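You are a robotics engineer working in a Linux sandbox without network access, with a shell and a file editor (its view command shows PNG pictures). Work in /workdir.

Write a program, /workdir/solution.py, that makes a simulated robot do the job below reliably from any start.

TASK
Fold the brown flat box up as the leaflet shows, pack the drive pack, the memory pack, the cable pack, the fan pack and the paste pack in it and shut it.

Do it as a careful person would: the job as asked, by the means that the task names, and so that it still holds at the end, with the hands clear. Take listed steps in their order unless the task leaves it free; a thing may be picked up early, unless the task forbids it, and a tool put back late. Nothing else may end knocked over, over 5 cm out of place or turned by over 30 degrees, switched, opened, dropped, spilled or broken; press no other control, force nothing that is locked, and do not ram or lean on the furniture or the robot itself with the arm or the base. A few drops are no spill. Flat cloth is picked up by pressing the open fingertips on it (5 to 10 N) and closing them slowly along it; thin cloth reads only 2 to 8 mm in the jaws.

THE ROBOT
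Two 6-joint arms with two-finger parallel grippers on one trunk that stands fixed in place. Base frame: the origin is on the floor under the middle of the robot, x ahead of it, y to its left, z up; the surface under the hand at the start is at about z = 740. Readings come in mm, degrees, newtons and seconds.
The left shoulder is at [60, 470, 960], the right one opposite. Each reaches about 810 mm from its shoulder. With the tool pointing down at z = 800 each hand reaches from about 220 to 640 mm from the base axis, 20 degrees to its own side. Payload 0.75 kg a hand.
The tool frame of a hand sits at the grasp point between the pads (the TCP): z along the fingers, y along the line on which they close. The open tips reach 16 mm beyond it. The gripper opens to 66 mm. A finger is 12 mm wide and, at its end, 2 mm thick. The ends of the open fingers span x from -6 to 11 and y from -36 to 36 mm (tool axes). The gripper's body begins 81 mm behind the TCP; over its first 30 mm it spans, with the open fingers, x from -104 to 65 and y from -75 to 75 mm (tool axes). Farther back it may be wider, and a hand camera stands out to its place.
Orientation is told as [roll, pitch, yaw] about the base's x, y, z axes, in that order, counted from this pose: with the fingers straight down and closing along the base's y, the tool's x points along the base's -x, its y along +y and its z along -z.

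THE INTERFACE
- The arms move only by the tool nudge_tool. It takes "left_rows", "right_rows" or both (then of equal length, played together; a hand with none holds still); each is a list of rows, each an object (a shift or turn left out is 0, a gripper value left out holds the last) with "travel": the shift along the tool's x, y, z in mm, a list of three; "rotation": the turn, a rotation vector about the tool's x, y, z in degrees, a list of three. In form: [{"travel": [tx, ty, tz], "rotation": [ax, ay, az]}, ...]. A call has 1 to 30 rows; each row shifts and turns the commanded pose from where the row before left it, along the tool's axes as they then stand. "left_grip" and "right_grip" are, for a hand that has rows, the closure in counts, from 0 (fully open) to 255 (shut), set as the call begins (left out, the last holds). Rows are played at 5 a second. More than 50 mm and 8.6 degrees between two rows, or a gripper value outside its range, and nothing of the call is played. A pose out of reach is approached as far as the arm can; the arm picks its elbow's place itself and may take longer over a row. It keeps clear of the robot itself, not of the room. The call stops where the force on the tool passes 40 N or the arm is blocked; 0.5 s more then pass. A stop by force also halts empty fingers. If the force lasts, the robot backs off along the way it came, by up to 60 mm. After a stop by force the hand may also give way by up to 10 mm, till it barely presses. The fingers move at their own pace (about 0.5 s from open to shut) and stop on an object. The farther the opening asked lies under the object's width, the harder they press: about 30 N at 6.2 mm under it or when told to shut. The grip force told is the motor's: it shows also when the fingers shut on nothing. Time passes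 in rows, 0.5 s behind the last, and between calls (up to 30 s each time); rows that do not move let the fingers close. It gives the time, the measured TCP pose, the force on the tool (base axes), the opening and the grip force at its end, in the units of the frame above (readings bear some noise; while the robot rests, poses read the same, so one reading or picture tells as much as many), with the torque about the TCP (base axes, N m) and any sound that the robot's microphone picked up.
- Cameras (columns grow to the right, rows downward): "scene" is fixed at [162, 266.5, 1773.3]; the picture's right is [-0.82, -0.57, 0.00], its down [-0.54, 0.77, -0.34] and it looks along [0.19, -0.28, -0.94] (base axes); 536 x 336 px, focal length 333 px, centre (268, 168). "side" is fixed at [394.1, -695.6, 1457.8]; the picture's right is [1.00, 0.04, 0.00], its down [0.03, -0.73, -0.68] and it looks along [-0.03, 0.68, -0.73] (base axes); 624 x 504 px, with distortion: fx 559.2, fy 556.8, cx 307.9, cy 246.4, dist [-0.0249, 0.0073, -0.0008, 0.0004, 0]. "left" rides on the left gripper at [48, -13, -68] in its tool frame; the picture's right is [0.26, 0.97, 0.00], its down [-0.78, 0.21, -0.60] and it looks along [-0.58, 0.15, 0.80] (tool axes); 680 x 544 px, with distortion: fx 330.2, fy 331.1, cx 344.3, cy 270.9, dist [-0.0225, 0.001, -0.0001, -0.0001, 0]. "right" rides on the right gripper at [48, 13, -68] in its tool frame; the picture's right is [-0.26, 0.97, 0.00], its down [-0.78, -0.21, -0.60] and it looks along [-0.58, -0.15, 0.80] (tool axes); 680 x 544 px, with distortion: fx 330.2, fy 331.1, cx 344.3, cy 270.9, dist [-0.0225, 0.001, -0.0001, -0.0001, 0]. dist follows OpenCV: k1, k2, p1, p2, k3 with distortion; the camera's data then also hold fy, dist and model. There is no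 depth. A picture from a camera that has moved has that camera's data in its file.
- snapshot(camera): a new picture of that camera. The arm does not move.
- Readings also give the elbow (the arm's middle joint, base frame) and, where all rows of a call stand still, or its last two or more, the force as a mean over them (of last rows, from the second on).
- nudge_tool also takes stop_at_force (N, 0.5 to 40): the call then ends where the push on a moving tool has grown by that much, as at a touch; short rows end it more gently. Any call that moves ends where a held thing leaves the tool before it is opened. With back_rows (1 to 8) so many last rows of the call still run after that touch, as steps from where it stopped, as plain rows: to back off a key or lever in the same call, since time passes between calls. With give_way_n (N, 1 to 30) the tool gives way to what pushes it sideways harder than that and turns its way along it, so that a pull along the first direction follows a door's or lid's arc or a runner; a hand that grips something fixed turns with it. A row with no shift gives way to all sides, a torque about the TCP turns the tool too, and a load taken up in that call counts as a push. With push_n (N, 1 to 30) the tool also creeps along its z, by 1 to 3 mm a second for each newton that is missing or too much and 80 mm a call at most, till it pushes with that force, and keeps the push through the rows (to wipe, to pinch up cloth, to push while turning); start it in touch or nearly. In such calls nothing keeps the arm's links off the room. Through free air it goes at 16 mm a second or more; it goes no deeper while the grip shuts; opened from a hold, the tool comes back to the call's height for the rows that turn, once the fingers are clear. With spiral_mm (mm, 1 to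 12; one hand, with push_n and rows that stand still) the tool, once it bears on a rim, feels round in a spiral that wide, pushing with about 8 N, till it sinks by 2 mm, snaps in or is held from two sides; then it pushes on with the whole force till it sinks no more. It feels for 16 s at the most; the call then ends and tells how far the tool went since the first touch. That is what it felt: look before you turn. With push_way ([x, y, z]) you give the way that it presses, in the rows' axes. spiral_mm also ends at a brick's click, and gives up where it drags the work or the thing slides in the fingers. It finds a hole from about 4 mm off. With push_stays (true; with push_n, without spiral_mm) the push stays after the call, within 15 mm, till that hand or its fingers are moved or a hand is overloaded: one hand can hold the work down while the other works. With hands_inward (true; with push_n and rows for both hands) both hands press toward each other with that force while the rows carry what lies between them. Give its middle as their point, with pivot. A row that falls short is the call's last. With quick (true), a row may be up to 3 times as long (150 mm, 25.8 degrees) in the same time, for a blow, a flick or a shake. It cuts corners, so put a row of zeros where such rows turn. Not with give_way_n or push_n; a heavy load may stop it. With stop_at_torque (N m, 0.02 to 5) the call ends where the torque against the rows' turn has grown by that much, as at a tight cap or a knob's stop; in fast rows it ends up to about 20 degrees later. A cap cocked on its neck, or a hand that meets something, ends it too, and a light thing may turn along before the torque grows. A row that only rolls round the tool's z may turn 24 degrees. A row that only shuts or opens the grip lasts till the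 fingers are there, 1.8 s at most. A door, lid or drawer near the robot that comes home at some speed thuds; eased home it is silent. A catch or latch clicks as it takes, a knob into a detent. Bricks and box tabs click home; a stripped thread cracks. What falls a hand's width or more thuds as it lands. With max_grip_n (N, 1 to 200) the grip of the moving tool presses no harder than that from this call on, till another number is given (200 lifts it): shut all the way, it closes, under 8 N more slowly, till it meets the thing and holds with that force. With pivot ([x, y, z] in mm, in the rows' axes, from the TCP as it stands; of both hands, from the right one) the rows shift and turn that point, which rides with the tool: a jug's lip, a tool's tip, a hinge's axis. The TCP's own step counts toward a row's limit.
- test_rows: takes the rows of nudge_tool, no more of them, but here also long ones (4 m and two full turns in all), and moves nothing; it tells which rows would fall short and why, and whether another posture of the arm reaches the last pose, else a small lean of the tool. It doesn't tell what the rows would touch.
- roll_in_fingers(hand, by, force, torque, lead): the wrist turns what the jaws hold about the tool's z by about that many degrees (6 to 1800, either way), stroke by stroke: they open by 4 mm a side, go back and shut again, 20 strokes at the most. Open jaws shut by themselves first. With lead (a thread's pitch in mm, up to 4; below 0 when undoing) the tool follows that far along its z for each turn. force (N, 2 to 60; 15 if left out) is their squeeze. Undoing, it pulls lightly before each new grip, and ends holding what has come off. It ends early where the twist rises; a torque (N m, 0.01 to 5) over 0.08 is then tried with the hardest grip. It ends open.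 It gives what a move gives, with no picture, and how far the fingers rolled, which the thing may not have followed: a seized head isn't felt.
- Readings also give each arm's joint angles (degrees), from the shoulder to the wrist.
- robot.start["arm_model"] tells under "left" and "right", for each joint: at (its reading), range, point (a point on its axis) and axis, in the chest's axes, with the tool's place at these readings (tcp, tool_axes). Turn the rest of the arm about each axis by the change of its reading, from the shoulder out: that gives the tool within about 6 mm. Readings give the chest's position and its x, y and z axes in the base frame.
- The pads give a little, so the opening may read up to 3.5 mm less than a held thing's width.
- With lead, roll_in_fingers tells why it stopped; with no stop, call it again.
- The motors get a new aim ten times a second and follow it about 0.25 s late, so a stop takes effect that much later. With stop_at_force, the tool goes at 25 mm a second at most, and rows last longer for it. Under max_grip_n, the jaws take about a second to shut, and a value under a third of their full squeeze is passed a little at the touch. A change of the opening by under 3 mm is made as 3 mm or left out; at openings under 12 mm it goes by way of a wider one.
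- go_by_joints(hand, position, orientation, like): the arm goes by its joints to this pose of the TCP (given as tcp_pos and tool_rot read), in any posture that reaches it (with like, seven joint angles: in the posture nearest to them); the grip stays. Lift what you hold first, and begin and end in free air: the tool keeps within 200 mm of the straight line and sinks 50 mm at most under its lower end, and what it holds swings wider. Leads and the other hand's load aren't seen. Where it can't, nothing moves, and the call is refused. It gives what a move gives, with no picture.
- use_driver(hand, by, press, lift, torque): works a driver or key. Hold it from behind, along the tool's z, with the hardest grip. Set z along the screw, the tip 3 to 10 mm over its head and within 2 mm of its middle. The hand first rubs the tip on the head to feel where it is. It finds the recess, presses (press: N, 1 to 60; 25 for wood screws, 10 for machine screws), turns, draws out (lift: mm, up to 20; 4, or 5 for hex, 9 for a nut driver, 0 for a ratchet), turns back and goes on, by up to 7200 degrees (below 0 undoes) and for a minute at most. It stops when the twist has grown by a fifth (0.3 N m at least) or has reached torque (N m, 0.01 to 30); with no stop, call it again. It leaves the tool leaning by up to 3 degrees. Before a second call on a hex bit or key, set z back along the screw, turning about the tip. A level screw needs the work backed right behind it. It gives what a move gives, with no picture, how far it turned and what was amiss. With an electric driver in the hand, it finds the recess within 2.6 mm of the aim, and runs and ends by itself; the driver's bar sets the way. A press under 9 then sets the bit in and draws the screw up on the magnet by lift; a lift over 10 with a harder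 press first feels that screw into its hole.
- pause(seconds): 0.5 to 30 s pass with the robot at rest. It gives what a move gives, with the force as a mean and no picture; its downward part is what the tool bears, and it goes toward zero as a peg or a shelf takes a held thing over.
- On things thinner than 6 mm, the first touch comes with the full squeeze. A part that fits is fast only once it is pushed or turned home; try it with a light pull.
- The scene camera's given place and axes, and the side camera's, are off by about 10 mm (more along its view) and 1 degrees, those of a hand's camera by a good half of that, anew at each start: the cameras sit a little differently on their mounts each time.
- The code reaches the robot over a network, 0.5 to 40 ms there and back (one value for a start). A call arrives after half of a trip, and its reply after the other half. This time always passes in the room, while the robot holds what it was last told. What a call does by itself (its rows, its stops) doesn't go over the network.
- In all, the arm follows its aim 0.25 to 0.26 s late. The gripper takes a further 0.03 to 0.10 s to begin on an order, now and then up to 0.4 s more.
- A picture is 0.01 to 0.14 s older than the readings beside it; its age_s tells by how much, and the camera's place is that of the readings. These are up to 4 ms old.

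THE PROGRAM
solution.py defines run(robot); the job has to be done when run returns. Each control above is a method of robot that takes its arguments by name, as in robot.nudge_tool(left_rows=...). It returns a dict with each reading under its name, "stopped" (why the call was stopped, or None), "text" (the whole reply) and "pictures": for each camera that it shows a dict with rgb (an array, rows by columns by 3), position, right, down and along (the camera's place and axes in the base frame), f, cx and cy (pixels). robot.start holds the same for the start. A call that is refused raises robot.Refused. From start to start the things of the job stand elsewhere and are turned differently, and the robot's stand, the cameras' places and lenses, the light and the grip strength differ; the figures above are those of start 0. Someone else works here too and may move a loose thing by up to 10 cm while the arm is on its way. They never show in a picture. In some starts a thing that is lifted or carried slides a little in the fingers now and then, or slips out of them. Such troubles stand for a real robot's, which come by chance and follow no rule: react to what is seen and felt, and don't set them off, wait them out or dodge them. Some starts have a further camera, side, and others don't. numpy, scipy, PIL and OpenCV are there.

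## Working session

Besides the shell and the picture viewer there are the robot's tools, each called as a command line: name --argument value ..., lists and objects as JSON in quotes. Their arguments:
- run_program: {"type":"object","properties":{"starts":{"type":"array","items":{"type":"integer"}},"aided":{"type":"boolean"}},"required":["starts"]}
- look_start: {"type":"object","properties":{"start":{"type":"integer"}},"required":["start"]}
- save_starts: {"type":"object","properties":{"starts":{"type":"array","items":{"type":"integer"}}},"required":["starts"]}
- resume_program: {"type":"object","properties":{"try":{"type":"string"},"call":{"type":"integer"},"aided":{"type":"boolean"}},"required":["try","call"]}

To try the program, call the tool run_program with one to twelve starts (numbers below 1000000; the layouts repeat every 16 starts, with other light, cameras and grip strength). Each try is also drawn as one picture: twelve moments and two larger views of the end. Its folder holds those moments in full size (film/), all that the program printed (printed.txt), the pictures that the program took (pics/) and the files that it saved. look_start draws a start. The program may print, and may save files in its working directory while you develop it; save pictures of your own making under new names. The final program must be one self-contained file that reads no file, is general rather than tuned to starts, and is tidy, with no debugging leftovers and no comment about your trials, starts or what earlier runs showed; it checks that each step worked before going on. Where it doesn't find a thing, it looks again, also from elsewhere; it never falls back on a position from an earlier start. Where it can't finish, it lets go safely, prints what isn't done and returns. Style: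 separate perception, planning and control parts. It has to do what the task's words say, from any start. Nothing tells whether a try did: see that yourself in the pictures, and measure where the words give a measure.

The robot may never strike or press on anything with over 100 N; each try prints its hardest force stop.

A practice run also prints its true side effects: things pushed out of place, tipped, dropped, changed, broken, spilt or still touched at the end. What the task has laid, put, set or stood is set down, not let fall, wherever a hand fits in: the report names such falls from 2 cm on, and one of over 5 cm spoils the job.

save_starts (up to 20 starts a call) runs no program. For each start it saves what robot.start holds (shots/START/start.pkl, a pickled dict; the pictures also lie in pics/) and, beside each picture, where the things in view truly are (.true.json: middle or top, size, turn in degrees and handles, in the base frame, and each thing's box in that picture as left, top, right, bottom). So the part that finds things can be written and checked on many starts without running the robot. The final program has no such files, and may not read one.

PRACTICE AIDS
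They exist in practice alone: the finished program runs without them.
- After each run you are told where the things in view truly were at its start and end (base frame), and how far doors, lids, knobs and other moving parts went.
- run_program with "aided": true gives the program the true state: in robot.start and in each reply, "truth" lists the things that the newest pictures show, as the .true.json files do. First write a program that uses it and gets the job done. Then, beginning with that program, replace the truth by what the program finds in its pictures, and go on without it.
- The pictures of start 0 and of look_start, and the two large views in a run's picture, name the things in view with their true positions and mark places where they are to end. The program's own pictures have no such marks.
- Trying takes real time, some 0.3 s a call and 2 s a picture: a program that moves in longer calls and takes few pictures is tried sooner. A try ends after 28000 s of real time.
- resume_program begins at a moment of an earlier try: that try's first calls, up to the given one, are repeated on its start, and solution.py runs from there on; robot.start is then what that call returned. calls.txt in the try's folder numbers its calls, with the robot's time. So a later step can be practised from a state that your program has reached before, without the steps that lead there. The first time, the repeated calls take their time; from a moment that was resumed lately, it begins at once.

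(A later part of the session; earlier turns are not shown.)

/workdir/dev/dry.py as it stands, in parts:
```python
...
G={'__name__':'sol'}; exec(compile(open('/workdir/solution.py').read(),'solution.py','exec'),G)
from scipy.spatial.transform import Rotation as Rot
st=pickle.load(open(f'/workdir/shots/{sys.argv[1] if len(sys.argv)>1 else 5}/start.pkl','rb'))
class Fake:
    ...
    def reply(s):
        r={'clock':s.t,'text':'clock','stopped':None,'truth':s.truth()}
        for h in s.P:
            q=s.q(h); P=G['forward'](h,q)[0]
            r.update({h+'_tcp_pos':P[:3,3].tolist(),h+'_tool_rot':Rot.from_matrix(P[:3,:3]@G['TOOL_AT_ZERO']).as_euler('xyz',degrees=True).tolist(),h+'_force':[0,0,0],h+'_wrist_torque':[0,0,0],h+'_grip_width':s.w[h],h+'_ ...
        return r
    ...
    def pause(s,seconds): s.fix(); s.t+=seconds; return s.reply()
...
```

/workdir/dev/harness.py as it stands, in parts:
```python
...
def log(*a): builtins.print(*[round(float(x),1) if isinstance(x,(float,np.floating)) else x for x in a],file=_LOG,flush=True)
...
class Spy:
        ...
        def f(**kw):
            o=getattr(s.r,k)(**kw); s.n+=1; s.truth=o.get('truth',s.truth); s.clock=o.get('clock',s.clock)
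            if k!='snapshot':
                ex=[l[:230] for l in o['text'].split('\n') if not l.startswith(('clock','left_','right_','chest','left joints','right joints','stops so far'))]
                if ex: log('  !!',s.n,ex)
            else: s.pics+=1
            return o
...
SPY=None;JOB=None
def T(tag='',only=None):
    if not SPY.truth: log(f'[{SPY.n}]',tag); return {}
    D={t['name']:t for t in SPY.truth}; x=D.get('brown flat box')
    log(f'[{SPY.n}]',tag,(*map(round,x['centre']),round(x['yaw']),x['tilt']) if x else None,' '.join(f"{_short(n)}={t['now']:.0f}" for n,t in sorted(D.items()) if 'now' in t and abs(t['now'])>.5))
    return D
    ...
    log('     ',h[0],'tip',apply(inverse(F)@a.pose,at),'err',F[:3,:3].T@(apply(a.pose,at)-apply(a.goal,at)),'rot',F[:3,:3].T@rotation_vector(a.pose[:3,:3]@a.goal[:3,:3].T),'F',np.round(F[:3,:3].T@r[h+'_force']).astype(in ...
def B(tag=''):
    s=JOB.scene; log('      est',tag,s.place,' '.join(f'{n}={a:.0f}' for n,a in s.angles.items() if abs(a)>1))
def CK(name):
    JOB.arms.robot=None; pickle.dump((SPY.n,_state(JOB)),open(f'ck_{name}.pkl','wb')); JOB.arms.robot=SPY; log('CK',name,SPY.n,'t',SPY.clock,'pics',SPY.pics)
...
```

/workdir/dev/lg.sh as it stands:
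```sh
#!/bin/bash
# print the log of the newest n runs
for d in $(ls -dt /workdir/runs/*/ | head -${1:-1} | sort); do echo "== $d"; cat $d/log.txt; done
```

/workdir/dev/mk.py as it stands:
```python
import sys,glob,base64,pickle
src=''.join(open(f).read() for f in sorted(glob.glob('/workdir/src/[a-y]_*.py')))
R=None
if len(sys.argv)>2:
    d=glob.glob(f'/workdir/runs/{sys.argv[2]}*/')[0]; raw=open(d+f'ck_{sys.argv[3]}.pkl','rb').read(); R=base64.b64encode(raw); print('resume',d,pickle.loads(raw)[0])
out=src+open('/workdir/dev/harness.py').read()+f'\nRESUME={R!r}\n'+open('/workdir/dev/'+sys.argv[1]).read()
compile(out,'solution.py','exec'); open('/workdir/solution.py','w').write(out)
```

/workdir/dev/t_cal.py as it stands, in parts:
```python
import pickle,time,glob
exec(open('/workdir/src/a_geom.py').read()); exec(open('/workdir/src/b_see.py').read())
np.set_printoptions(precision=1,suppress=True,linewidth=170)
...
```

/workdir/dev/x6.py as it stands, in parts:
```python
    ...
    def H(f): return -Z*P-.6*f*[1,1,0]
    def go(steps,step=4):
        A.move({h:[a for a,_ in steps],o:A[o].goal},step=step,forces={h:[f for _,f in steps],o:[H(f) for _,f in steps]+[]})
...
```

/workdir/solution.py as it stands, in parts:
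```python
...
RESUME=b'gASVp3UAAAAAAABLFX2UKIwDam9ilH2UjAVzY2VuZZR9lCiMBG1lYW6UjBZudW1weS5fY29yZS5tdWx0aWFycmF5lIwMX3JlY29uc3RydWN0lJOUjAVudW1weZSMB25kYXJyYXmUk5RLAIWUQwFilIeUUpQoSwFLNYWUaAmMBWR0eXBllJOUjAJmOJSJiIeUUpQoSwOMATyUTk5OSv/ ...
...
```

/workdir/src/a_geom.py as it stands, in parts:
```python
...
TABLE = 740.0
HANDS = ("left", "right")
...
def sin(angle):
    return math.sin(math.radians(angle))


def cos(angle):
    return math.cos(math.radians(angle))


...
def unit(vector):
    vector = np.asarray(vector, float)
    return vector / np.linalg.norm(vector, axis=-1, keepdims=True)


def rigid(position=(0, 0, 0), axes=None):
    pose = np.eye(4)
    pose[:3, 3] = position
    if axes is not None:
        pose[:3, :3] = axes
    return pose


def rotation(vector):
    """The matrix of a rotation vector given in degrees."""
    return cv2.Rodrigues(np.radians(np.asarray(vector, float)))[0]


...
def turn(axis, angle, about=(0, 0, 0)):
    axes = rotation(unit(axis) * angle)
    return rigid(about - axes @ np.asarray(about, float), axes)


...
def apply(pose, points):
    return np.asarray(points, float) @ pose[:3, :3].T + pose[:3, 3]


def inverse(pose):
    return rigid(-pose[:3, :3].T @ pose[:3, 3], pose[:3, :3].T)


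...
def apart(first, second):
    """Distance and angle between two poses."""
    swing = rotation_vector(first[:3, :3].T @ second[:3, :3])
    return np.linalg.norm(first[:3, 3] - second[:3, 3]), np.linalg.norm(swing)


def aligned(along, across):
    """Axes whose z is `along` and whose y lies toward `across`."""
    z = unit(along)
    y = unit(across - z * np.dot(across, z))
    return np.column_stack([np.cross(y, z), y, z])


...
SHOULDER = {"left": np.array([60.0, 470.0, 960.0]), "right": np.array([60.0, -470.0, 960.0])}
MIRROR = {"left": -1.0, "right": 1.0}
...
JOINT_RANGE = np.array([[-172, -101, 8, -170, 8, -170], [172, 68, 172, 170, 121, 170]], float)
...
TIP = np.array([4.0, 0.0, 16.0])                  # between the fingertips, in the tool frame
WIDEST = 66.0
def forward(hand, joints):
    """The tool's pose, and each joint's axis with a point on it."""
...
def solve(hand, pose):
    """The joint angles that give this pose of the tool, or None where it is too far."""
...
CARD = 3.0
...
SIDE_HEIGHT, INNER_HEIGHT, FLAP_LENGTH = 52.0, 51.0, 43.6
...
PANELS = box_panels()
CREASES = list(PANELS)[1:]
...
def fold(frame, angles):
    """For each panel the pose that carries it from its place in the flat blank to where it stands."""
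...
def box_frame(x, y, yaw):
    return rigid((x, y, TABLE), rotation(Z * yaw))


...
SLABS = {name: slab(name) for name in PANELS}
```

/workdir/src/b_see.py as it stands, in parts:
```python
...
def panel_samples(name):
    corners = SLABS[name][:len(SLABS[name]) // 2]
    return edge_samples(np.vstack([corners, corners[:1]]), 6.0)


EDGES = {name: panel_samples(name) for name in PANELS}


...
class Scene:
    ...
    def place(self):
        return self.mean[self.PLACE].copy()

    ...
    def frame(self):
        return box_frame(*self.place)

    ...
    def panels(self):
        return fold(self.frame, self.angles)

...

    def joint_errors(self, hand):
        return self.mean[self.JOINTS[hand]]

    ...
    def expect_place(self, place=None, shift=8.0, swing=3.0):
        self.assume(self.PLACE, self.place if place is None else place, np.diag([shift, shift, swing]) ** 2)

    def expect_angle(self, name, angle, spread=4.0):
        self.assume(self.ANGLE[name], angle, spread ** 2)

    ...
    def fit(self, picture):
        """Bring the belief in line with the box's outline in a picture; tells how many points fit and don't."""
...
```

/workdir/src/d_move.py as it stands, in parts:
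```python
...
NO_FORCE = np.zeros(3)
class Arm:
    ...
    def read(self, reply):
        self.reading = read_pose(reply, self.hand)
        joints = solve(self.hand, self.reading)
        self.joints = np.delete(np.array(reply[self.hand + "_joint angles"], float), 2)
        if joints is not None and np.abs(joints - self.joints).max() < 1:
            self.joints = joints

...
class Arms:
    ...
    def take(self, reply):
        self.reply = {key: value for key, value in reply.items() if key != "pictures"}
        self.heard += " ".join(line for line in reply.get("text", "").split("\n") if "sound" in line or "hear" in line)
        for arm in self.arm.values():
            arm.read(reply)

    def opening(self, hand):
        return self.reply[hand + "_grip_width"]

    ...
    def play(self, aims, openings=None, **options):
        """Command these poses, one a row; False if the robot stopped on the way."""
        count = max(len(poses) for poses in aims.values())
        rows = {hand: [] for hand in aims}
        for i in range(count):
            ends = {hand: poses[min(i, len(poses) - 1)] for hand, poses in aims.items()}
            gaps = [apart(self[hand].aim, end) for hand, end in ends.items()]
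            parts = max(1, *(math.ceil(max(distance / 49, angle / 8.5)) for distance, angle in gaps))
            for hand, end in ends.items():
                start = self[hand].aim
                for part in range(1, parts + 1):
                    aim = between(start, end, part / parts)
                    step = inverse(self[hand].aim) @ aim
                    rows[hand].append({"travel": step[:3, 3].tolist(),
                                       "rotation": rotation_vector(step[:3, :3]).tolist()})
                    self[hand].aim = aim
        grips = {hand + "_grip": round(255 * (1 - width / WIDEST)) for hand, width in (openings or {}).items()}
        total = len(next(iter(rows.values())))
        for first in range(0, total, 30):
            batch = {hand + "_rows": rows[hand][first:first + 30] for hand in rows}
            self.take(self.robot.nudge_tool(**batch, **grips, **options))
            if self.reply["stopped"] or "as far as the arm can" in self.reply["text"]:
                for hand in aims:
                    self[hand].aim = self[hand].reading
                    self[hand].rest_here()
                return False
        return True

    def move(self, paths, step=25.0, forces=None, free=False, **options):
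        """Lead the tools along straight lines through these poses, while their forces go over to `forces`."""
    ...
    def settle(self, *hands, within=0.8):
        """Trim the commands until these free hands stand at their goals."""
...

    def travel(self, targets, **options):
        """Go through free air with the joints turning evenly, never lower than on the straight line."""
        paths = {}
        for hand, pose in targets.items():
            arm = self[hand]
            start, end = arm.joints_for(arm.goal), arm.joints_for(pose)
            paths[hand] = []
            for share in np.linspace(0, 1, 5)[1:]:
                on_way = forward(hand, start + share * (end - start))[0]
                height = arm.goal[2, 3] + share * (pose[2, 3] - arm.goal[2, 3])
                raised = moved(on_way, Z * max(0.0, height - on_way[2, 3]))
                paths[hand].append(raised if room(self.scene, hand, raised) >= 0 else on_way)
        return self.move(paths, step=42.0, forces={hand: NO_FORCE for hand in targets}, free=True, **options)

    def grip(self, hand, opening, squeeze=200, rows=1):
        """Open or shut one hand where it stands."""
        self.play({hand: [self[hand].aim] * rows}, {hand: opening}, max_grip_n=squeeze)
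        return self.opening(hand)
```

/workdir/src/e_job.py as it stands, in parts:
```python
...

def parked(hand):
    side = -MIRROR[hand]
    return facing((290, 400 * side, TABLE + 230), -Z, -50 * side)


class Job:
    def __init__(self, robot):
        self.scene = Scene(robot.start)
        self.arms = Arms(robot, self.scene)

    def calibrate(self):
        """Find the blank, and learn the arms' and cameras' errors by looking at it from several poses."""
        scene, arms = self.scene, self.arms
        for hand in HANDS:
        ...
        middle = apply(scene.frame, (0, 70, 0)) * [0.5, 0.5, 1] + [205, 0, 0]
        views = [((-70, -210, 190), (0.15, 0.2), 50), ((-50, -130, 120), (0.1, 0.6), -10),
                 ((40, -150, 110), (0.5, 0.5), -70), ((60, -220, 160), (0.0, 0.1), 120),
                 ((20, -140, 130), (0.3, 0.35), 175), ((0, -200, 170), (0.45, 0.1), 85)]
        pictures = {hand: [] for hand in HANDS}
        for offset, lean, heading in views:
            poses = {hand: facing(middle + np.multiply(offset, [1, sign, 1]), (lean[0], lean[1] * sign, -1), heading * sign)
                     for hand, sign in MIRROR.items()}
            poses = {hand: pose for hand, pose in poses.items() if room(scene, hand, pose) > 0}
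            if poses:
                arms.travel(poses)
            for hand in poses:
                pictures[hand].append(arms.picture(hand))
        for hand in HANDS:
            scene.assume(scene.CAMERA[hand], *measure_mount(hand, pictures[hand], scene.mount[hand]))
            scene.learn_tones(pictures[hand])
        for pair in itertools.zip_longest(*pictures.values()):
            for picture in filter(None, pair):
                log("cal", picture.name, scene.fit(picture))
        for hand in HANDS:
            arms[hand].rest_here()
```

View /workdir/v/a.png

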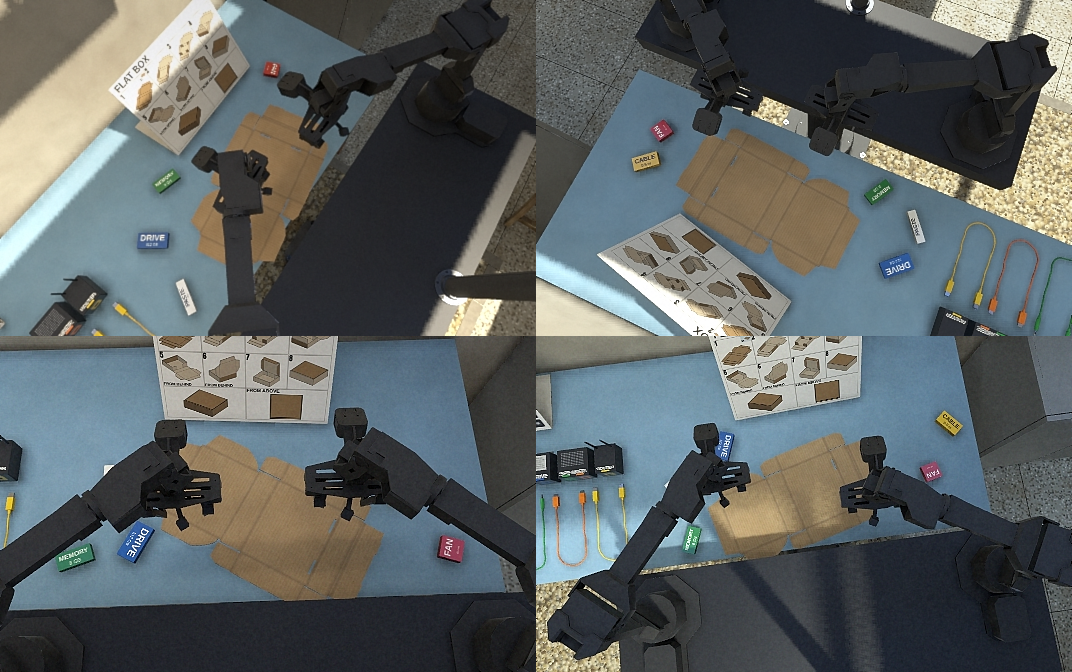

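```bash
cd /workdir; cat > src/c_plan.py <<'E'


# ============================================================ planning

PLATFORM_X, PLATFORM_Z = 180.0, 833.0             # the front and top of the robot's stand
ROOMY = 20.0                                      # more room than this is of no use
# Balls (x, y, z, radius) that cover the gripper's body, and one finger of the shut hand.
BODY_BALLS = np.array([(x, y, z, 6) for x in (-30, 14) for y in (-69, 69) for z in (-86, -104)]
                      + [(48, y, -75, 18) for y in (-13, 13)] + [(-78, 0, -112, 30), (-50, 0, -125, 30)]
                      + [(-8, y, -97, 22) for y in (-40, 0, 40)] + [(0, 0, -145, 38), (0, 0, -195, 38)], float)
FINGER_BALLS = np.array([(4, 1, 11, 5), (3, 3, 0, 8), (2, 6, -16, 12), (-2, 9, -36, 16), (-8, 8, -58, 20)], float)
FINGERS = 2 * len(FINGER_BALLS)
# Corners of the two shut fingers, from their tips back.
STICK = np.array([(x, side * (2 + 0.4 * depth), 16 - depth) for depth in range(0, 60, 8) for side in (1, -1)
                  for x in (-1 - 0.37 * depth, 9 + 0.21 * depth)])


def balls(hand, pose, joints, opening=WIDEST):
    """Rows of centre and radius for balls round the fingers, the gripper and the forearm."""
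    _, _, points = forward(hand, joints)
    finger = FINGER_BALLS + [0, opening / 2, 0, 0]
    own = np.vstack([finger, finger * [1, -1, 1, 1], BODY_BALLS])
    forearm = [(*(points[3] + share * (points[2] - points[3])), 36) for share in (0.2, 0.4, 0.6, 0.8)]
    return np.vstack([np.column_stack([apply(pose, own[:, :3]), own[:, 3]]), forearm])


def gap(first, second):
    return (cdist(first[:, :3], second[:, :3]) - first[:, 3:] - second[:, 3]).min()


def other_hand(hand):
    return HANDS[hand == "left"]


def tool_pose(point, along, across, at=TIP):
    """The pose with the tool's point `at` on `point`, its fingers pointing `along` and closing `across`."""
    axes = aligned(along, np.asarray(across, float))
    return rigid(np.asarray(point, float) - axes @ at, axes)


def facing(point, along, heading):
    """The pose with the fingertips at `point` and the hand's camera looking toward a compass heading."""
    return tool_pose(point, along, (-sin(heading), cos(heading), 0))


def moved(pose, shift):
    return rigid(shift) @ pose


def backed(pose, distance):
    """The pose drawn back along the fingers."""
    return pose @ rigid((0, 0, -distance))


def parked(hand):
    side = -MIRROR[hand]
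    return facing((290, 400 * side, TABLE + 230), -Z, -50 * side)


def joint_path(hand, start, end, count):
    """Poses on the way with the joints turning evenly, lifted to be no lower than the straight line."""
    first, last = solve(hand, start), solve(hand, end)
    poses = []
    for share in np.arange(1, count) / count:
        pose = forward(hand, first + share * (last - first))[0]
        lifted = moved(pose, Z * max(0.0, start[2, 3] + share * (end[2, 3] - start[2, 3]) - pose[2, 3]))
        poses.append(pose if solve(hand, lifted) is None else lifted)
    return poses + [end]


class Plan:
    """Poses that a hand is to pass through, how much they are disliked, and the choices that led to them."""

    def __init__(self, hand, poses, penalty=0.0, opening=WIDEST, **choices):
        self.hand, self.poses, self.penalty, self.opening = hand, poses, penalty, opening
        self.room = None
        vars(self).update(choices)

    @property
    def score(self):
        return self.room - self.penalty

    def balls(self):
        return np.vstack([balls(self.hand, pose, solve(self.hand, pose), self.opening) for pose in self.poses])


class Space:
    """Where the hands may be: within reach, and clear of the table, the stand, standing things and each other."""

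    def __init__(self, scene, frame=None, angles=None, without=()):
        self.scene = scene
        self.frame = scene.frame if frame is None else frame
        self.angles = {**scene.angles, **(angles or {})}
        self.panels = fold(self.frame, self.angles)
        points = np.vstack([apply(self.panels[name], SURFACE[name]) for name in PANELS if name not in without]
                           + [scene.obstacles(without)])
        points = points[points[:, 2] > TABLE + 9]
        self.things = cKDTree(points) if len(points) else None

    def room(self, hand, pose, opening=WIDEST, other=None):
        """The least margin (about mm) that this pose leaves; below zero it can't be taken."""
        joints = solve(hand, pose)
        if joints is None:
            return -100.0
        readings = joints - self.scene.joint_errors(hand)
        margin = 2 * min((readings - JOINT_RANGE[0]).min(), (JOINT_RANGE[1] - readings).min())
        if margin < 0:
            return margin
        own = balls(hand, pose, joints, opening)
        table = (own[FINGERS:, 2] - own[FINGERS:, 3]).min() - TABLE - 4
        stand = (np.maximum(own[:, 0] - PLATFORM_X, own[:, 2] - PLATFORM_Z) - own[:, 3]).min() - 16
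        margin = min(margin, 3 * table, stand)
        if self.things is not None:
            margin = min(margin, 2 * ((self.things.query(own[:, :3])[0] - own[:, 3]).min() - 3))
        return margin if other is None else min(margin, gap(own, other) - 20)

    def fits(self, plan, other=None):
        plan.room = ROOMY
        for pose in plan.poses:
            plan.room = min(plan.room, self.room(plan.hand, pose, plan.opening, other))
            if plan.room < 0:
                return False
        wrists = np.array([solve(plan.hand, pose)[3:] for pose in plan.poses])
        return np.abs(np.diff(wrists, axis=0)).max(initial=0) < 120

    def best(self, plans, other=None):
        """The plan with the most room for its penalty, or None if none fits."""
        best = None
        for plan in sorted(plans, key=lambda plan: plan.penalty):
            if best is not None and ROOMY - plan.penalty <= best.score:
                break
            if self.fits(plan, other) and (best is None or plan.score > best.score):
                best = plan
        return best

    def with_holder(self, plans, spots):
        """The best plan beside which the other hand can press on one of `spots(plan)`; that is its `hold`."""
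        whole = Space(self.scene, self.frame, self.angles)
        best = None
        for plan in sorted(filter(self.fits, plans), key=lambda plan: -plan.score)[:30]:
            if best is not None and plan.score + 12 <= best.score + best.hold.score:
                break
            plan.hold = whole.best(pressing_plans(other_hand(plan.hand), spots(plan)), plan.balls())
            if plan.hold is not None and (best is None or plan.score + plan.hold.score > best.score + best.hold.score):
                best = plan
        return best

    def route(self, starts, ends, openings):
        """Stages {hand: pose} by which the hands get to their ends through free air."""
        def lifted(poses, height):
            raised = {hand: moved(pose, Z * max(0.0, TABLE + height - pose[2, 3])) for hand, pose in poses.items()}
            return {hand: pose if self.room(hand, pose) > 0 else poses[hand] for hand, pose in raised.items()}

        def least_room(stages):
            here, least = dict(starts), ROOMY
            for stage in stages:
                paths = {hand: joint_path(hand, here[hand], stage.get(hand, here[hand]), 8) for hand in HANDS}
                for i in range(1, 7):
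                    own = {hand: balls(hand, paths[hand][i], solve(hand, paths[hand][i]), openings[hand]) for hand in HANDS}
                    least = min(least, *(self.room(hand, paths[hand][i], openings[hand], own[other_hand(hand)])
                                         for hand in stage))
                here.update(stage)
            return least

        moving = {hand: starts[hand] for hand in ends}
        routes = [[ends]] + [[lifted(moving, height), lifted(ends, height), ends] for height in (150, 220, 300)]
        home = {hand: parked(hand) for hand in ends}
        for height in (150, 260):
            routes += [[lifted(moving, height), home, lifted(ends, height), ends]]
        rooms = []
        for stages in routes:
            rooms.append(least_room(stages))
            if rooms[-1] >= 6:
                break
        return routes[int(np.argmax(rooms))]


def pressing_plans(hand, spots):
    """Ways to press the open fingertips on one of these (point, penalty), leaning back toward the shoulder."""
    plans = []
    for (point, penalty), lean, swing, flip in itertools.product(spots, (15, 27, 38, 48), (0, -30, 30), (1, -1)):
        way = rotation(Z * swing) @ unit((point - SHOULDER[hand]) * [1, 1, 0])
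        pose = tool_pose(point + Z * 4.5 * sin(lean), way * sin(lean) - Z * cos(lean), np.cross(Z, way) * flip)
        plans.append(Plan(hand, [pose, moved(pose, Z * 75)], penalty + 0.15 * lean + 0.05 * abs(swing)))
    return plans


def hinge_frame(parent_pose, name):
    """A frame on a panel's crease: x leads into the flat panel, y along the crease, z off its inner face."""
    _, point, way, _ = PANELS[name]
    return parent_pose @ rigid((*point, CARD / 2), np.column_stack([(*way, 0), np.cross(Z, (*way, 0)), Z]))


def hinge_force(hinge, angle, inward=0.0, onward=0.0):
    """A force toward the crease and one that folds the panel on, in the base frame."""
    return hinge[:3, :3] @ rotation(Y * -angle) @ [-inward, 0, onward]


class Scoop:
    """The outer finger of an open hand, set to work on a panel whose crease lies on the table."""

    def __init__(self, along, lean, flip):
        self.along, self.lean, self.flip = along, lean, flip

    def contact(self, opening=WIDEST):
        return TIP + Y * self.flip * opening / 2

    def at(self, hinge, radius, angle, above=0.0, tilt=6.0, opening=WIDEST):
        """The fingertip so far from the crease, where the panel lies when folded by this angle."""
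        axes = rotation(Y * tilt) @ aligned(rotation(X * self.lean) @ -Z, X * self.flip)
        height = radius * sin(angle) + above + 4.5 * abs(sin(self.lean)) - CARD / 2
        return hinge @ rigid((radius * cos(angle), self.along, height) - axes @ self.contact(opening), axes)


def against_ear(space, name, angle, axes, clear=0.0):
    """The pose in which the shut fingers, coming from above, just touch an ear that is folded by this angle."""
    ear = hinge_frame(space.panels[PANELS[name][0]], name) @ turn(Y, -angle)
    up = ear[:3, 1] * np.sign(ear[2, 1])
    tip = ear[:3, 3] + 42 * ear[:3, 0]
    tip += up * (TABLE + 13 - tip[2]) / up[2]
    corners = (STICK - TIP) @ axes.T
    reach = (corners[corners[:, 2] < 44] @ ear[:3, 2]).max()
    return rigid(tip - unit(ear[:3, 2] * [1, 1, 0]) * (reach + CARD / 2 + clear) - axes @ TIP, axes)
E
python3 - <<'E'
import re
p='/workdir/src/a_geom.py'; s=open(p).read()
s=s.replace("from scipy.spatial.transform import Rotation","from scipy.spatial import cKDTree\nfrom scipy.spatial.distance import cdist\nfrom scipy.spatial.transform import Rotation")
open(p,'w').write(s)
p='/workdir/src/b_see.py'; s=open(p).read()
s=s.replace('''EDGES = {name: panel_samples(name) for name in PANELS}
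''','''def panel_surface(name):
    """Points all over a panel."""
    outline = SLABS[name][:len(SLABS[name]) // 2, :2].astype(np.float32)
    low, high = outline.min(0), outline.max(0)
    inside = [(u, v, 0) for u in np.arange(low[0] + 7, high[0], 14) for v in np.arange(low[1] + 7, high[1], 14)
              if cv2.pointPolygonTest(outline, (float(u), float(v)), False) > 0]
    return np.vstack([panel_samples(name)[0], np.reshape(inside, (-1, 3))]) + Z * CARD / 2


EDGES = {name: panel_samples(name) for name in PANELS}
SURFACE = {name: panel_surface(name) for name in PANELS}
''')
s=s.replace('''    def joint_errors(self, hand):''','''    def obstacles(self, without=()):
        return np.zeros((0, 3))

    def joint_errors(self, hand):''')
open(p,'w').write(s)
p='/workdir/src/d_move.py'; s=open(p).read()
old=s[s.index("    def travel(self"):s.index("    def grip(self")]
s=s.replace(old,'''    def travel(self, targets, **options):
        """Go through free air to these poses, by a way that is clear."""
        starts = {hand: self[hand].goal for hand in HANDS}
        for stage in Space(self.scene).route(starts, targets, {hand: self.opening(hand) for hand in HANDS}):
            paths = {hand: joint_path(hand, self[hand].goal, pose, 4) for hand, pose in stage.items()
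                     if max(apart(self[hand].goal, pose)) > 1}
            if paths and not self.move(paths, 42.0, {hand: NO_FORCE for hand in paths}, free=True, **options):
                return False
        return True

''')
s=s.replace('''    def opening(self, hand):''','''    def wait(self, seconds):
        self.take(self.robot.pause(seconds=seconds))

    def opening(self, hand):''')
open(p,'w').write(s)
p='/workdir/src/e_job.py'; s=open(p).read()
s=s[:s.index("def parked")]+s[s.index("class Job:"):]
s=s.replace("if room(scene, hand, pose) > 0}","if Space(scene).room(hand, pose) > 0}").replace('log("cal", picture.name, scene.fit(picture))','scene.fit(picture)')
open(p,'w').write(s)
E
cat > src/cc_steps.py <<'E'


# ---- plans for the folding steps; each takes the box as it is or as it might be

LENGTH = {"side": SIDE_HEIGHT, "wing": 46.5, "flap": FLAP_LENGTH, "inner": 51.5}
OVERFOLD = {"side": 138.0, "wing": 146.0, "flap": 146.0}


def kind(name):
    return name.rstrip("+-")


def family(name):
    """A panel and all that hang on it."""
    return [name] + [kin for child in CREASES if PANELS[child][0] == name for kin in family(child)]


def plan_flat_fold(scene, name, frame=None):
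    """Get a side, a wing or the flap up from the table and fold it over, the other hand holding."""
    space = Space(scene, frame, without=family(name))
    hinge, length = hinge_frame(space.panels[PANELS[name][0]], name), LENGTH[kind(name)]
    middle = 236 * hinge_frame(np.eye(4), name)[1, 1] if kind(name) == "wing" else 0.0
    offsets = {"side": (0, -30, 30, -55, 55), "wing": (0, -25, 25), "flap": (0, -40, 40)}[kind(name)]
    plans = []
    for hand, offset, lean, flip in itertools.product(HANDS, offsets, range(-30, 31, 10), (1, -1)):
        scoop = Scoop(middle + offset, lean, flip)
        poses = [scoop.at(hinge, length + beyond, angle, above) for beyond, angle, above in
                 ((6, 0, 75), (6, 0, 0), (0, 45, 0), (-12, 90, 0), (-12, 138, 0), (-4, 50, 50))]
        plans.append(Plan(hand, poses, 0.3 * abs(lean) + 0.04 * abs(offset), scoop=scoop))

    def spots(plan):
        return [(apply(hinge, (-depth, plan.scoop.along + aside, CARD / 2)), 0.25 * abs(aside) + 0.03 * depth)
                for depth in ((100, 125) if name == "flap" else (120, 160)) for aside in (0, -25, 25)
                if abs(plan.scoop.along + aside - middle) < 60]

    return space.with_holder(plans, spots)


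def plan_ear(scene, name, frame=None):
    """Sweep an ear inward with the shut fingers, the other hand holding."""
    space = Space(scene, frame, without=[name, PANELS[name][0]])
    corner = np.sign(SLABS[name].mean(0) * [1, 1, 0])
    wanted = space.frame[:3, :3] @ unit(corner * [-1, 1, 0]) * 0.27
    plans = []
    for hand, (lean, way), heading in itertools.product(
            HANDS, [(0, 0)] + list(itertools.product((15, 28), range(0, 360, 30))), range(0, 360, 90)):
        top = np.array([sin(lean) * cos(way), sin(lean) * sin(way), cos(lean)])
        if np.dot(top, wanted) >= 0:
            axes = facing(np.zeros(3), -top, heading + scene.place[2] + 45)[:3, :3]
            start, end = against_ear(space, name, 0, axes, 8), against_ear(space, name, 72, axes)
            sweep = [against_ear(space, name, angle, axes) for angle in (50, 100, 142)]
            plans.append(Plan(hand, [moved(start, Z * 65), start, *sweep, moved(end, Z * 65)],
                              30 * np.linalg.norm(top[:2] - wanted[:2]), 0.0, axes=axes))

    def spots(_):
        return [(apply(space.frame, corner * [u, v, 0] + Z * CARD), 0.05 * (80 + u + v))
                for u in (-35, 0) for v in (-40, -10)]

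    return space.with_holder(plans, spots)


FRONT_SWEEP = [(104, 12), (98, 40), (95, 70), (95, 90), (92, 104)]           # radius and angle of the fingertip
ROLL = [(50, 52), (35, 52), (20, 52), (10, 42), (0, 42)]                     # tilt and opening of the hand


def plan_front(scene, frame=None):
    """Get the front wall up from the table, the other hand holding."""
    space = Space(scene, frame, without=family("front") + ["front ear+", "front ear-"])
    hinge = hinge_frame(space.frame, "front")
    plans = []
    for hand, lean, flip in itertools.product(HANDS, range(-20, 21, 10), (1, -1)):
        scoop = Scoop(0, lean, flip)
        poses = [scoop.at(hinge, 118, 0, 75), scoop.at(hinge, 118, 0), *(scoop.at(hinge, *at) for at in FRONT_SWEEP[1::3])]
        plans.append(Plan(hand, poses, 0.3 * abs(lean), scoop=scoop))
    return space.with_holder(plans, lambda _: floor_spots(space))


def floor_spots(space):
    return [(apply(space.frame, (u, v, CARD)), 0.15 * abs(u)) for u in (0, -20, 20) for v in (25, 50)]


def plan_roll(scene, frame=None):
    """Roll the inner wall over with one finger while the other keeps the front wall up."""
    space = Space(scene, frame, without=family("front") + ["front ear+", "front ear-"])
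    hinge = hinge_frame(space.frame, "front")
    plans = []
    for hand, lean, flip in itertools.product(HANDS, range(-20, 21, 10), (1, -1)):
        scoop = Scoop(0, lean, flip)
        poses = [scoop.at(hinge, 90, 15, above, *ROLL[0]) for above in (70, 0)]
        poses += [scoop.at(hinge, 29, 87, 0, *grip) for grip in ROLL[::2]] + [scoop.at(hinge, 85, 87, 0, 0, 20)]
        plans.append(Plan(hand, poses, 0.4 * abs(lean), ROLL[0][1], scoop=scoop))
    return space.with_holder(plans, lambda _: floor_spots(space))
E
cat > src/f_fold.py <<'E'

    # ---- working with one hand while the other holds the box down

    def look_at_box(self, *cameras):
        """Refresh the box's place from these cameras."""
        self.scene.expect_place()
        pictures = [self.arms.picture(camera) for camera in cameras]
        for picture in pictures:
            self.scene.fit(picture)
        return pictures

    def take_up(self, plan):
        """Bring both hands over their places, look, and press the holding hand on the box."""
        arms, holder = self.arms, plan.hold.hand
        log(plan.hand, 'room', plan.room, 'pen', plan.penalty, 'hold', plan.hold.room, plan.hold.penalty)  # DEV
        planned = self.scene.frame
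        arms.travel({plan.hand: plan.poses[0], holder: plan.hold.poses[1]},
                    openings={plan.hand: plan.opening, holder: WIDEST})
        self.look_at_box(*HANDS)
        spot = self.scene.frame @ inverse(planned) @ plan.hold.poses[0]
        arms[holder].contact = TIP
        arms.move({holder: moved(spot, Z * 6)}, free=True)
        arms.settle(holder, within=2.0)
        arms.move({holder: spot}, 4.0, {holder: -Z * HOLDING})

    def work(self, plan, steps, step=6.0, **options):
        """Lead the working hand through these (pose, force), the holding hand pushing back."""
        holder = plan.hold.hand
        poses, forces = zip(*steps)
        counter = [-Z * HOLDING - 0.6 * force * [1, 1, 0] for force in forces]
        return self.arms.move({plan.hand: list(poses), holder: self.arms[holder].goal}, step,
                              {plan.hand: forces, holder: counter}, **options)

    def let_go(self, plan, last):
        """Lift the working hand to this pose, and the holding hand off the box."""
        arms, holder = self.arms, plan.hold.hand
        self.work(plan, [(last, NO_FORCE)], 20.0)
        arms.move({holder: moved(arms[holder].goal, Z * 2)}, forces={holder: NO_FORCE})
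        arms.move({holder: moved(arms[holder].goal, Z * 75)})

    # ---- folding

    def prise(self, plan, hinge, length, top):
        """Push a flat panel's edge toward its crease and up, so that it stays off the table when let go."""
        scoop = plan.scoop
        self.arms[plan.hand].contact = scoop.contact()
        self.arms.move({plan.hand: scoop.at(hinge, length + 6, 0, 8)}, free=True)
        self.arms.settle(plan.hand, within=1.5)
        self.work(plan, [(scoop.at(hinge, length + 5, 0), -Z * 3)], 4.0)
        self.work(plan, [(scoop.at(hinge, length - 1, 0), hinge_force(hinge, 0, push) - Z * 3) for push in (3, EDGE_PUSH)], 2.0)
        self.work(plan, [(scoop.at(hinge, length - 1, angle), hinge_force(hinge, angle, EDGE_PUSH, 3))
                         for angle in np.linspace(0, top, 4)[1:]], 4.0)
        self.arms.wait(1.0)
        N('prised', plan, hinge)  # DEV
        self.work(plan, [(scoop.at(hinge, length + beyond, angle), NO_FORCE)
                         for beyond, angle in ((0, top), (8, 0.6 * top), (6, 1))], 8.0)
        self.work(plan, [(scoop.at(hinge, length + beyond, 0), hinge_force(hinge, 0, push) - Z * 2)
                         for beyond, push in ((2, 0), (-5, 4))], 4.0)
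        N('under', plan, hinge)  # DEV

    def fold_flat(self, name):
        scene, plan = self.scene, plan_flat_fold(self.scene, name)
        self.take_up(plan)
        hinge, length = hinge_frame(scene.panels[PANELS[name][0]], name), LENGTH[kind(name)]
        self.prise(plan, hinge, length, 55 if name == "flap" else 42)
        scoop, end = plan.scoop, OVERFOLD[kind(name)]
        self.work(plan, [(scoop.at(hinge, length - 6, 25), hinge_force(hinge, 25, 4, 3))]
                  + [(scoop.at(hinge, length - 12, angle), hinge_force(hinge, angle, 0, 2 + angle / 32))
                     for angle in (55, 85, 112, end)])
        self.arms.wait(SETTING)
        N('over', plan, hinge)  # DEV
        self.work(plan, [(scoop.at(hinge, length + beyond, angle), NO_FORCE) for beyond, angle in ((-12, 100), (-4, 50))], 10.0)
        self.let_go(plan, scoop.at(hinge, length - 4, 50, 50))
        scene.expect_angle(name, 82, 6)

    def fold_ear(self, name):
        scene, plan = self.scene, plan_ear(self.scene, name)
        self.take_up(plan)
        space = Space(scene)
        hinge = hinge_frame(space.panels[PANELS[name][0]], name)
        self.arms[plan.hand].contact = TIP
        start = against_ear(space, name, 0, plan.axes, 8)
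        self.arms.move({plan.hand: [moved(start, Z * 65), start]}, free=True)
        self.work(plan, [(against_ear(space, name, angle, plan.axes), hinge_force(hinge, angle, 0, angle / 55))
                         for angle in (0, 25, 50, 75, 100, 122, 142)], 8.0)
        self.arms.wait(SETTING)
        N('ear', plan, hinge)  # DEV
        self.work(plan, [(against_ear(space, name, angle, plan.axes), NO_FORCE) for angle in (110, 72)], 12.0)
        self.let_go(plan, moved(against_ear(space, name, 72, plan.axes), Z * 65))
        scene.expect_angle(name, 80, 6)

    def raise_front(self):
        scene, plan = self.scene, plan_front(self.scene)
        self.take_up(plan)
        self.prise(plan, hinge_frame(scene.frame, "inner") @ rigid((-3.5, 0, 0)), LENGTH["inner"] + 3.5, 40)
        hinge, scoop = hinge_frame(scene.frame, "front"), plan.scoop
        self.work(plan, [(scoop.at(hinge, radius, angle), hinge_force(hinge, angle, 3 * (angle < 30), 2))
                         for radius, angle in FRONT_SWEEP], 8.0)
        self.arms.wait(SETTING)
        N('front up', plan, hinge)  # DEV
        self.work(plan, [(scoop.at(hinge, radius, angle), NO_FORCE) for radius, angle in ((100, 75), (112, 42))], 12.0)
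        self.let_go(plan, scoop.at(hinge, 112, 42, 45))
        for name, angle in (("front", 48), ("ridge", 5), ("inner", 5)):
            scene.expect_angle(name, angle, 8)

    def roll_front(self):
        scene, arms, plan = self.scene, self.arms, plan_roll(self.scene)
        self.take_up(plan)
        hinge, scoop, hand = hinge_frame(scene.frame, "front"), plan.scoop, plan.hand
        arms[hand].contact = scoop.contact(ROLL[0][1])
        arms.move({hand: [scoop.at(hinge, 90, 15, above, *ROLL[0]) for above in (70, 0)]}, free=True)
        self.work(plan, [(scoop.at(hinge, radius, angle, 0, *ROLL[0]), hinge_force(hinge, 90, 0, push))
                         for radius, angle, push in ((42, 35, 0), (32, 60, 4), (29, 87, 8))])
        N('in', plan, hinge)  # DEV
        for grip in ROLL[1:]:
            self.work(plan, [(scoop.at(hinge, 29, 87, 0, *grip), hinge_force(hinge, 90, 0, 8) - Z * 3)], openings={hand: grip[1]})
            N(str(grip), plan, hinge)  # DEV
        for opening, push in ((28, 7), (16, 5), (0, 3)):
            self.work(plan, [(scoop.at(hinge, 26, 87, 0, 0, max(opening, 9)), hinge_force(hinge, 90, 0, push))], openings={hand: opening})
            N(str(opening), plan, hinge)  # DEV
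        arms.wait(1.0)
        self.work(plan, [(arms[hand].goal, NO_FORCE)], openings={hand: 30})
        N('open', plan, hinge)  # DEV
        self.let_go(plan, moved(arms[hand].goal, Z * 60))
        for name in family("front") + ["side+", "side-", "front ear+", "front ear-"]:
            scene.expect_angle(name, 90, 1.5)
E
python3 - <<'E'
p='/workdir/src/e_job.py'; s=open(p).read()
s=s.replace("class Job:","""HOLDING = 16.0                    # N with which one hand holds the box down
EDGE_PUSH = 12.0                  # N on the edge of a flat panel, so that the fingertip takes it along
SETTING = 3.0                     # s for which a crease is held over, to take its set


class Job:""")
open(p,'w').write(s)
p='/workdir/dev/harness.py'; s=open(p).read()
s=s.replace("def B(tag","""def TF():
    x={t['name']:t for t in SPY.truth or []}.get('brown flat box'); return JOB.scene.frame if x is None else box_frame(*x['centre'][:2],x['yaw'])
def N(tag,plan,hinge):
    h=plan.hand; A=JOB.arms; H=TF()@inverse(JOB.scene.frame)@hinge; t=apply(inverse(H)@A[h].pose,A[h].contact); f=H[:3,:3].T@A.reply[h+'_force']
    T('%s tip(r%.0f,%.0f° y%.0f) F%.0f,%.0f w%.0f/%.0f |'%(tag,np.hypot(t[0],t[2]),math.degrees(math.atan2(t[2],t[0])),t[1],f[0],f[2],A.opening(h),A.reply[h+'_gripper_force']))
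def B(tag""")
open(p,'w').write(s)
E
cat > dev/x7.py <<'E'
def main(j):
    global SETTING
    if RESUME is None: j.calibrate(); B(); CK('cal')
    for n in('side-','side+'): j.fold_flat(n); T(n)
    CK('sides')
    for n,SETTING in zip(('front ear-','front ear+','back ear-','back ear+'),(1,2,3,5)):
        if plan_ear(j.scene,n) is None: log('noplan',n); continue
        j.fold_ear(n); T(n)
    SETTING=3; CK('ears'); j.raise_front(); T(); CK('front'); j.roll_front(); T(); CK('rolled'); j.look_at_box(*HANDS); T(); B()
E
cd dev; python3 mk.py x7.py 021 cal; time python3 dry.py 7 | cut -c1-200
```

```text
resume /workdir/runs/021_start7/ 21
Traceback (most recent call last):
  File "solution.py", line 1220, in run
    try: main(j)
  File "solution.py", line 1227, in main
    for n in('side-','side+'): j.fold_flat(n); T(n)
  File "solution.py", line 1105, in fold_flat
    scene, plan = self.scene, plan_flat_fold(self.scene, name)
NameError: name 'plan_flat_fold' is not defined


real	0m0.682s
user	0m0.687s
sys	0m0.086s
```

```bash
cd /workdir; mv src/cc_steps.py src/c_steps.py; python3 - <<'E'
p='/workdir/src/d_move.py'; s=open(p).read()
s=s.replace("        count = max(len(poses) for poses in aims.values())\n","        aims = {**{hand: [self[hand].aim] for hand in openings or ()}, **aims}\n        count = max(len(poses) for poses in aims.values())\n")
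open(p,'w').write(s)
E
cd dev; python3 mk.py x7.py 021 cal; time python3 dry.py 7 | cut -c1-200
```

```text
resume /workdir/runs/021_start7/ 21
right room 20.0 pen 4.2 hold 2.7 18.2
right room 12.7 pen 11.2 hold 3.3 10.8
CK sides 60 t 68.9 pics 4
right room 20.0 pen 2.4 hold 20.0 6.0
right room 20.0 pen 1.8 hold 20.0 5.8
left room 20.0 pen 9.8 hold 20.0 5.5
noplan back ear+
CK ears 99 t 138.9 pics 10
right room 20.0 pen 0.0 hold 12.0 11.7
CK front 117 t 170.5 pics 12
right room 20.0 pen 0.0 hold 12.0 8.6
CK rolled 136 t 195.9 pics 14

real	0m5.107s
user	0m5.221s
sys	0m0.074s
```

resume_program --try "021_start7" --call 21 --aided true

```text
start 7: the program ran to its end; ended at 228 s after 121 calls; force stops 0; side effects: none; picture: runs/023_start7/film.png
truly, at the start (base frame, mm): brown flat box middle [439.0, -99.0, 741.0], turned 3.0 degrees; drive pack middle [583.0, 351.0, 748.0], turned -17.0 degrees; brown flat box inside top [439.0, -97.0, 743.0], turned 3.0 degrees; memory pack middle [423.0, 327.0, 748.0], turned -133.0 degrees; cable pack middle [607.0, -329.0, 749.0], turned -16.0 degrees; fan pack middle [461.0, -379.0, 749.0], turned -83.0 degrees; paste pack middle [405.0, 466.0, 749.0], turned 15.0 degrees; brown flat box lid middle [428.0, 122.0, 741.0], turned to 0.0 degrees (shut 90.0, open 0.0); brown flat box left lid wing middle [311.0, 120.0, 741.0], turned to 0.0 degrees (shut 90.0, open 0.0); brown flat box lid flap middle [423.0, 225.0, 741.0], turned to 0.0 degrees (shut 90.0, open 0.0); brown flat box back wall middle [434.0, 14.0, 741.0], turned to -0.0 degrees (shut 90.0, open 0.0); brown flat box right lid wing middle [546.0, 131.0, 741.0], turned to 0.0 degrees (shut 90.0, open 0.0); brown flat box left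 back ear middle [306.0, 7.0, 741.0], turned to 0.0 degrees (shut 90.0, open 0.0); brown flat box front wall middle [445.0, -212.0, 741.0], turned to -0.0 degrees (shut 90.0, open 0.0); brown flat box left front ear middle [317.0, -218.0, 741.0], turned to -0.0 degrees (shut 90.0, open 0.0); brown flat box wall top middle [446.0, -242.0, 741.0], turned to -0.0 degrees (shut 90.0, open 0.0)
truly, at the end (base frame, mm): brown flat box middle [426.0, -92.0, 741.0], turned 1.0 degrees; drive pack middle [583.0, 351.0, 748.0], turned -17.0 degrees; brown flat box inside top [426.0, -90.0, 743.0], turned 1.0 degrees; memory pack middle [423.0, 327.0, 748.0], turned -133.0 degrees; cable pack middle [607.0, -329.0, 749.0], turned -16.0 degrees; fan pack middle [461.0, -379.0, 749.0], turned -83.0 degrees; paste pack middle [405.0, 466.0, 749.0], turned 15.0 degrees; brown flat box front wall middle [428.0, -205.0, 742.0], turned to 0.2 degrees (shut 90.0, open 0.0); brown flat box back wall middle [425.0, 22.0, 742.0], turned to 0.1 degrees (shut 90.0, open 0.0); brown flat box left front ear middle [345.0, -182.0, 775.0], turned to 76.8 degrees (shut 90.0, open 0.0); brown flat box left back ear middle [344.0, -6.0, 776.0], turned to 84.6 degrees (shut 90.0, open 0.0); brown flat box wall top middle [428.0, -235.0, 742.0], turned to -0.2 degrees (shut 90.0, open 0.0); brown flat box inner wall middle [428.0, -264.0, 742.0], turned to -0.0 degrees (shut 90.0, open 0.0); brown flat box right back ear middle [553.0, 22.0, 742.0], turned to 0.2 degrees (shut 90.0, open 0.0); brown flat box left side middle [317.0, -93.0, 767.0], turned to 72.3 degrees (shut 90.0, open 0.0); brown flat box right side middle [555.0, -90.0, 742.0], turned to 0.0 degrees (shut 90.0, open 0.0)
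truly, parts that move: brown flat box lid turns from 90 (shut) to 0 (open) degrees: 0 at the start, 0 to 0 on the way, -0 at the end; brown flat box left lid wing turns from 90 (shut) to 0 (open) degrees: 0 at the start, 0 to 0 on the way, 0 at the end; brown flat box lid flap turns from 90 (shut) to 0 (open) degrees: 0 at the start, 0 to 0 on the way, 0 at the end; brown flat box back wall turns from 90 (shut) to 0 (open) degrees: -0 at the start, -0 to 0.1 on the way, 0.1 at the end; brown flat box right lid wing turns from 90 (shut) to 0 (open) degrees: 0 at the start, 0 to 0 on the way, 0 at the end; brown flat box left back ear turns from 90 (shut) to 0 (open) degrees: 0 at the start, -10 to 149.1 on the way, 84.6 at the end; brown flat box front wall turns from 90 (shut) to 0 (open) degrees: -0 at the start, -0 to 10.2 on the way, 0.2 at the end; brown flat box left front ear turns from 90 (shut) to 0 (open) degrees: -0 at the start, -10 to 142.7 on the way, 76.8 at the end
```

```bash
cd /workdir; dev/lg.sh 1
```

```text
== /workdir/runs/023_start7/
right room 20.0 pen 4.2 hold 2.7 18.2
[31] prised tip(r51,30° y-26) F13,-4 w66/0 | (441, -101, 741, 3, 0) -side=33
[33] under tip(r50,-2° y-26) F9,3 w66/0 | (442, -101, 741, 3, 0) -side=13
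[35] over tip(r38,135° y-27) F10,8 w66/0 | (442, -101, 741, 3, 0) -bear=-10 -fear=-10 -side=140
[39] side- (441, -101, 742, 3, 0) -bear=-1 -side=79
right room 7.9 pen 10.2 hold 11.9 15.6
[54] prised tip(r16,20° y-9) F7,-3 w66/0 | (429, -104, 741, -1, 0) -side=78
[56] under tip(r65,2° y-28) F17,2 w66/0 | (429, -104, 741, -1, 0) -side=78
[58] over tip(r34,167° y-26) F10,-5 w66/0 | (429, -105, 741, -1, 0) -side=78
[62] side+ (429, -105, 742, -1, 0) -side=78
CK sides 62 t 100.1 pics 4
right room 20.0 pen 2.4 hold 18.3 6.0
[71] ear tip(r39,133° y-110) F5,-4 w0/26 | (429, -105, 741, -1, 0) -fear=143 -side=77
[75] front ear- (429, -105, 742, -1, 0) -fear=77 -side=76
right room 20.0 pen 1.8 hold 18.7 5.8
[83] ear tip(r26,151° y114) F6,9 w0/26 | (429, -106, 741, -1, 0) -fear=77 -side=76
[87] front ear+ (429, -106, 742, -1, 0) -fear=77 -side=76
left room 20.0 pen 9.7 hold 18.3 5.8
[96] ear tip(r44,142° y107) F10,-5 w0/24 | (431, -105, 741, -1, 0) -bear=149 -fear=77 -side=70
[100] back ear- (431, -104, 742, -1, 0) -bear=85 -fear=77 -side=70
noplan back ear+
CK ears 100 t 164.6 pics 10
right room 20.0 pen 0.0 hold 10.9 11.7
[113] prised tip(r64,31° y-1) F7,-5 w66/1 | (425, -89, 741, 1, 0) fwall=10 innerwall=8 -bear=102 -fear=77 -side=72 walltop=8
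[115] under tip(r75,-1° y-1) F7,8 w66/0 | (425, -89, 741, 1, 0) -bear=85 -fear=77 -side=72
[117] front up tip(r86,93° y1) F6,-0 w66/0 | (425, -89, 741, 1, 0) -bear=85 -fear=77 -side=72
[121]  (425, -89, 742, 1, 0) -bear=85 -fear=77 -side=72
CK front 121 t 200.3 pics 12
right room 20.0 pen 0.0 hold 10.1 8.6
[128] in tip(r33,110° y-10) F3,4 w52/0 | (426, -90, 741, 1, 0) -bear=85 -fear=77 -side=72
[129] (35, 52) tip(r29,112° y-13) F0,-5 w52/0 | (426, -91, 741, 1, 0) -bear=85 -fear=77 -side=72
[130] (20, 52) tip(r31,113° y-11) F4,2 w52/0 | (426, -91, 741, 1, 0) -bear=85 -fear=77 -side=72
[131] (10, 42) tip(r28,107° y-11) F6,2 w42/0 | (426, -91, 741, 1, 0) -bear=85 -fear=77 -side=72
[132] (0, 42) tip(r28,109° y-11) F6,2 w42/0 | (426, -91, 741, 1, 0) -bear=85 -fear=77 -side=72
[133] 28 tip(r23,88° y-10) F-6,-4 w28/0 | (426, -91, 741, 1, 0) -bear=85 -fear=77 -side=72
[134] 16 tip(r25,63° y-8) F-7,-5 w16/0 | (426, -91, 741, 1, 0) -bear=85 -fear=77 -side=72
[135] 0 tip(r31,49° y-5) F-5,-4 w0/26 | (426, -91, 741, 1, 0) -bear=85 -fear=77 -side=72
[137] open tip(r35,40° y-2) F-6,-4 w30/0 | (426, -91, 741, 1, 0) -bear=85 -fear=77
[140]  (426, -92, 741, 1, 0) -bear=85 -fear=77 -side=72
CK rolled 140 t 228.5 pics 14
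[142]  (426, -92, 741, 1, 0) -bear=85 -fear=77 -side=72
      est  [425.9 -94.    0.2] front=90 ridge=90 inner=90 side+=90 front ear+=90 side-=90 front ear-=90 back ear-=80
```

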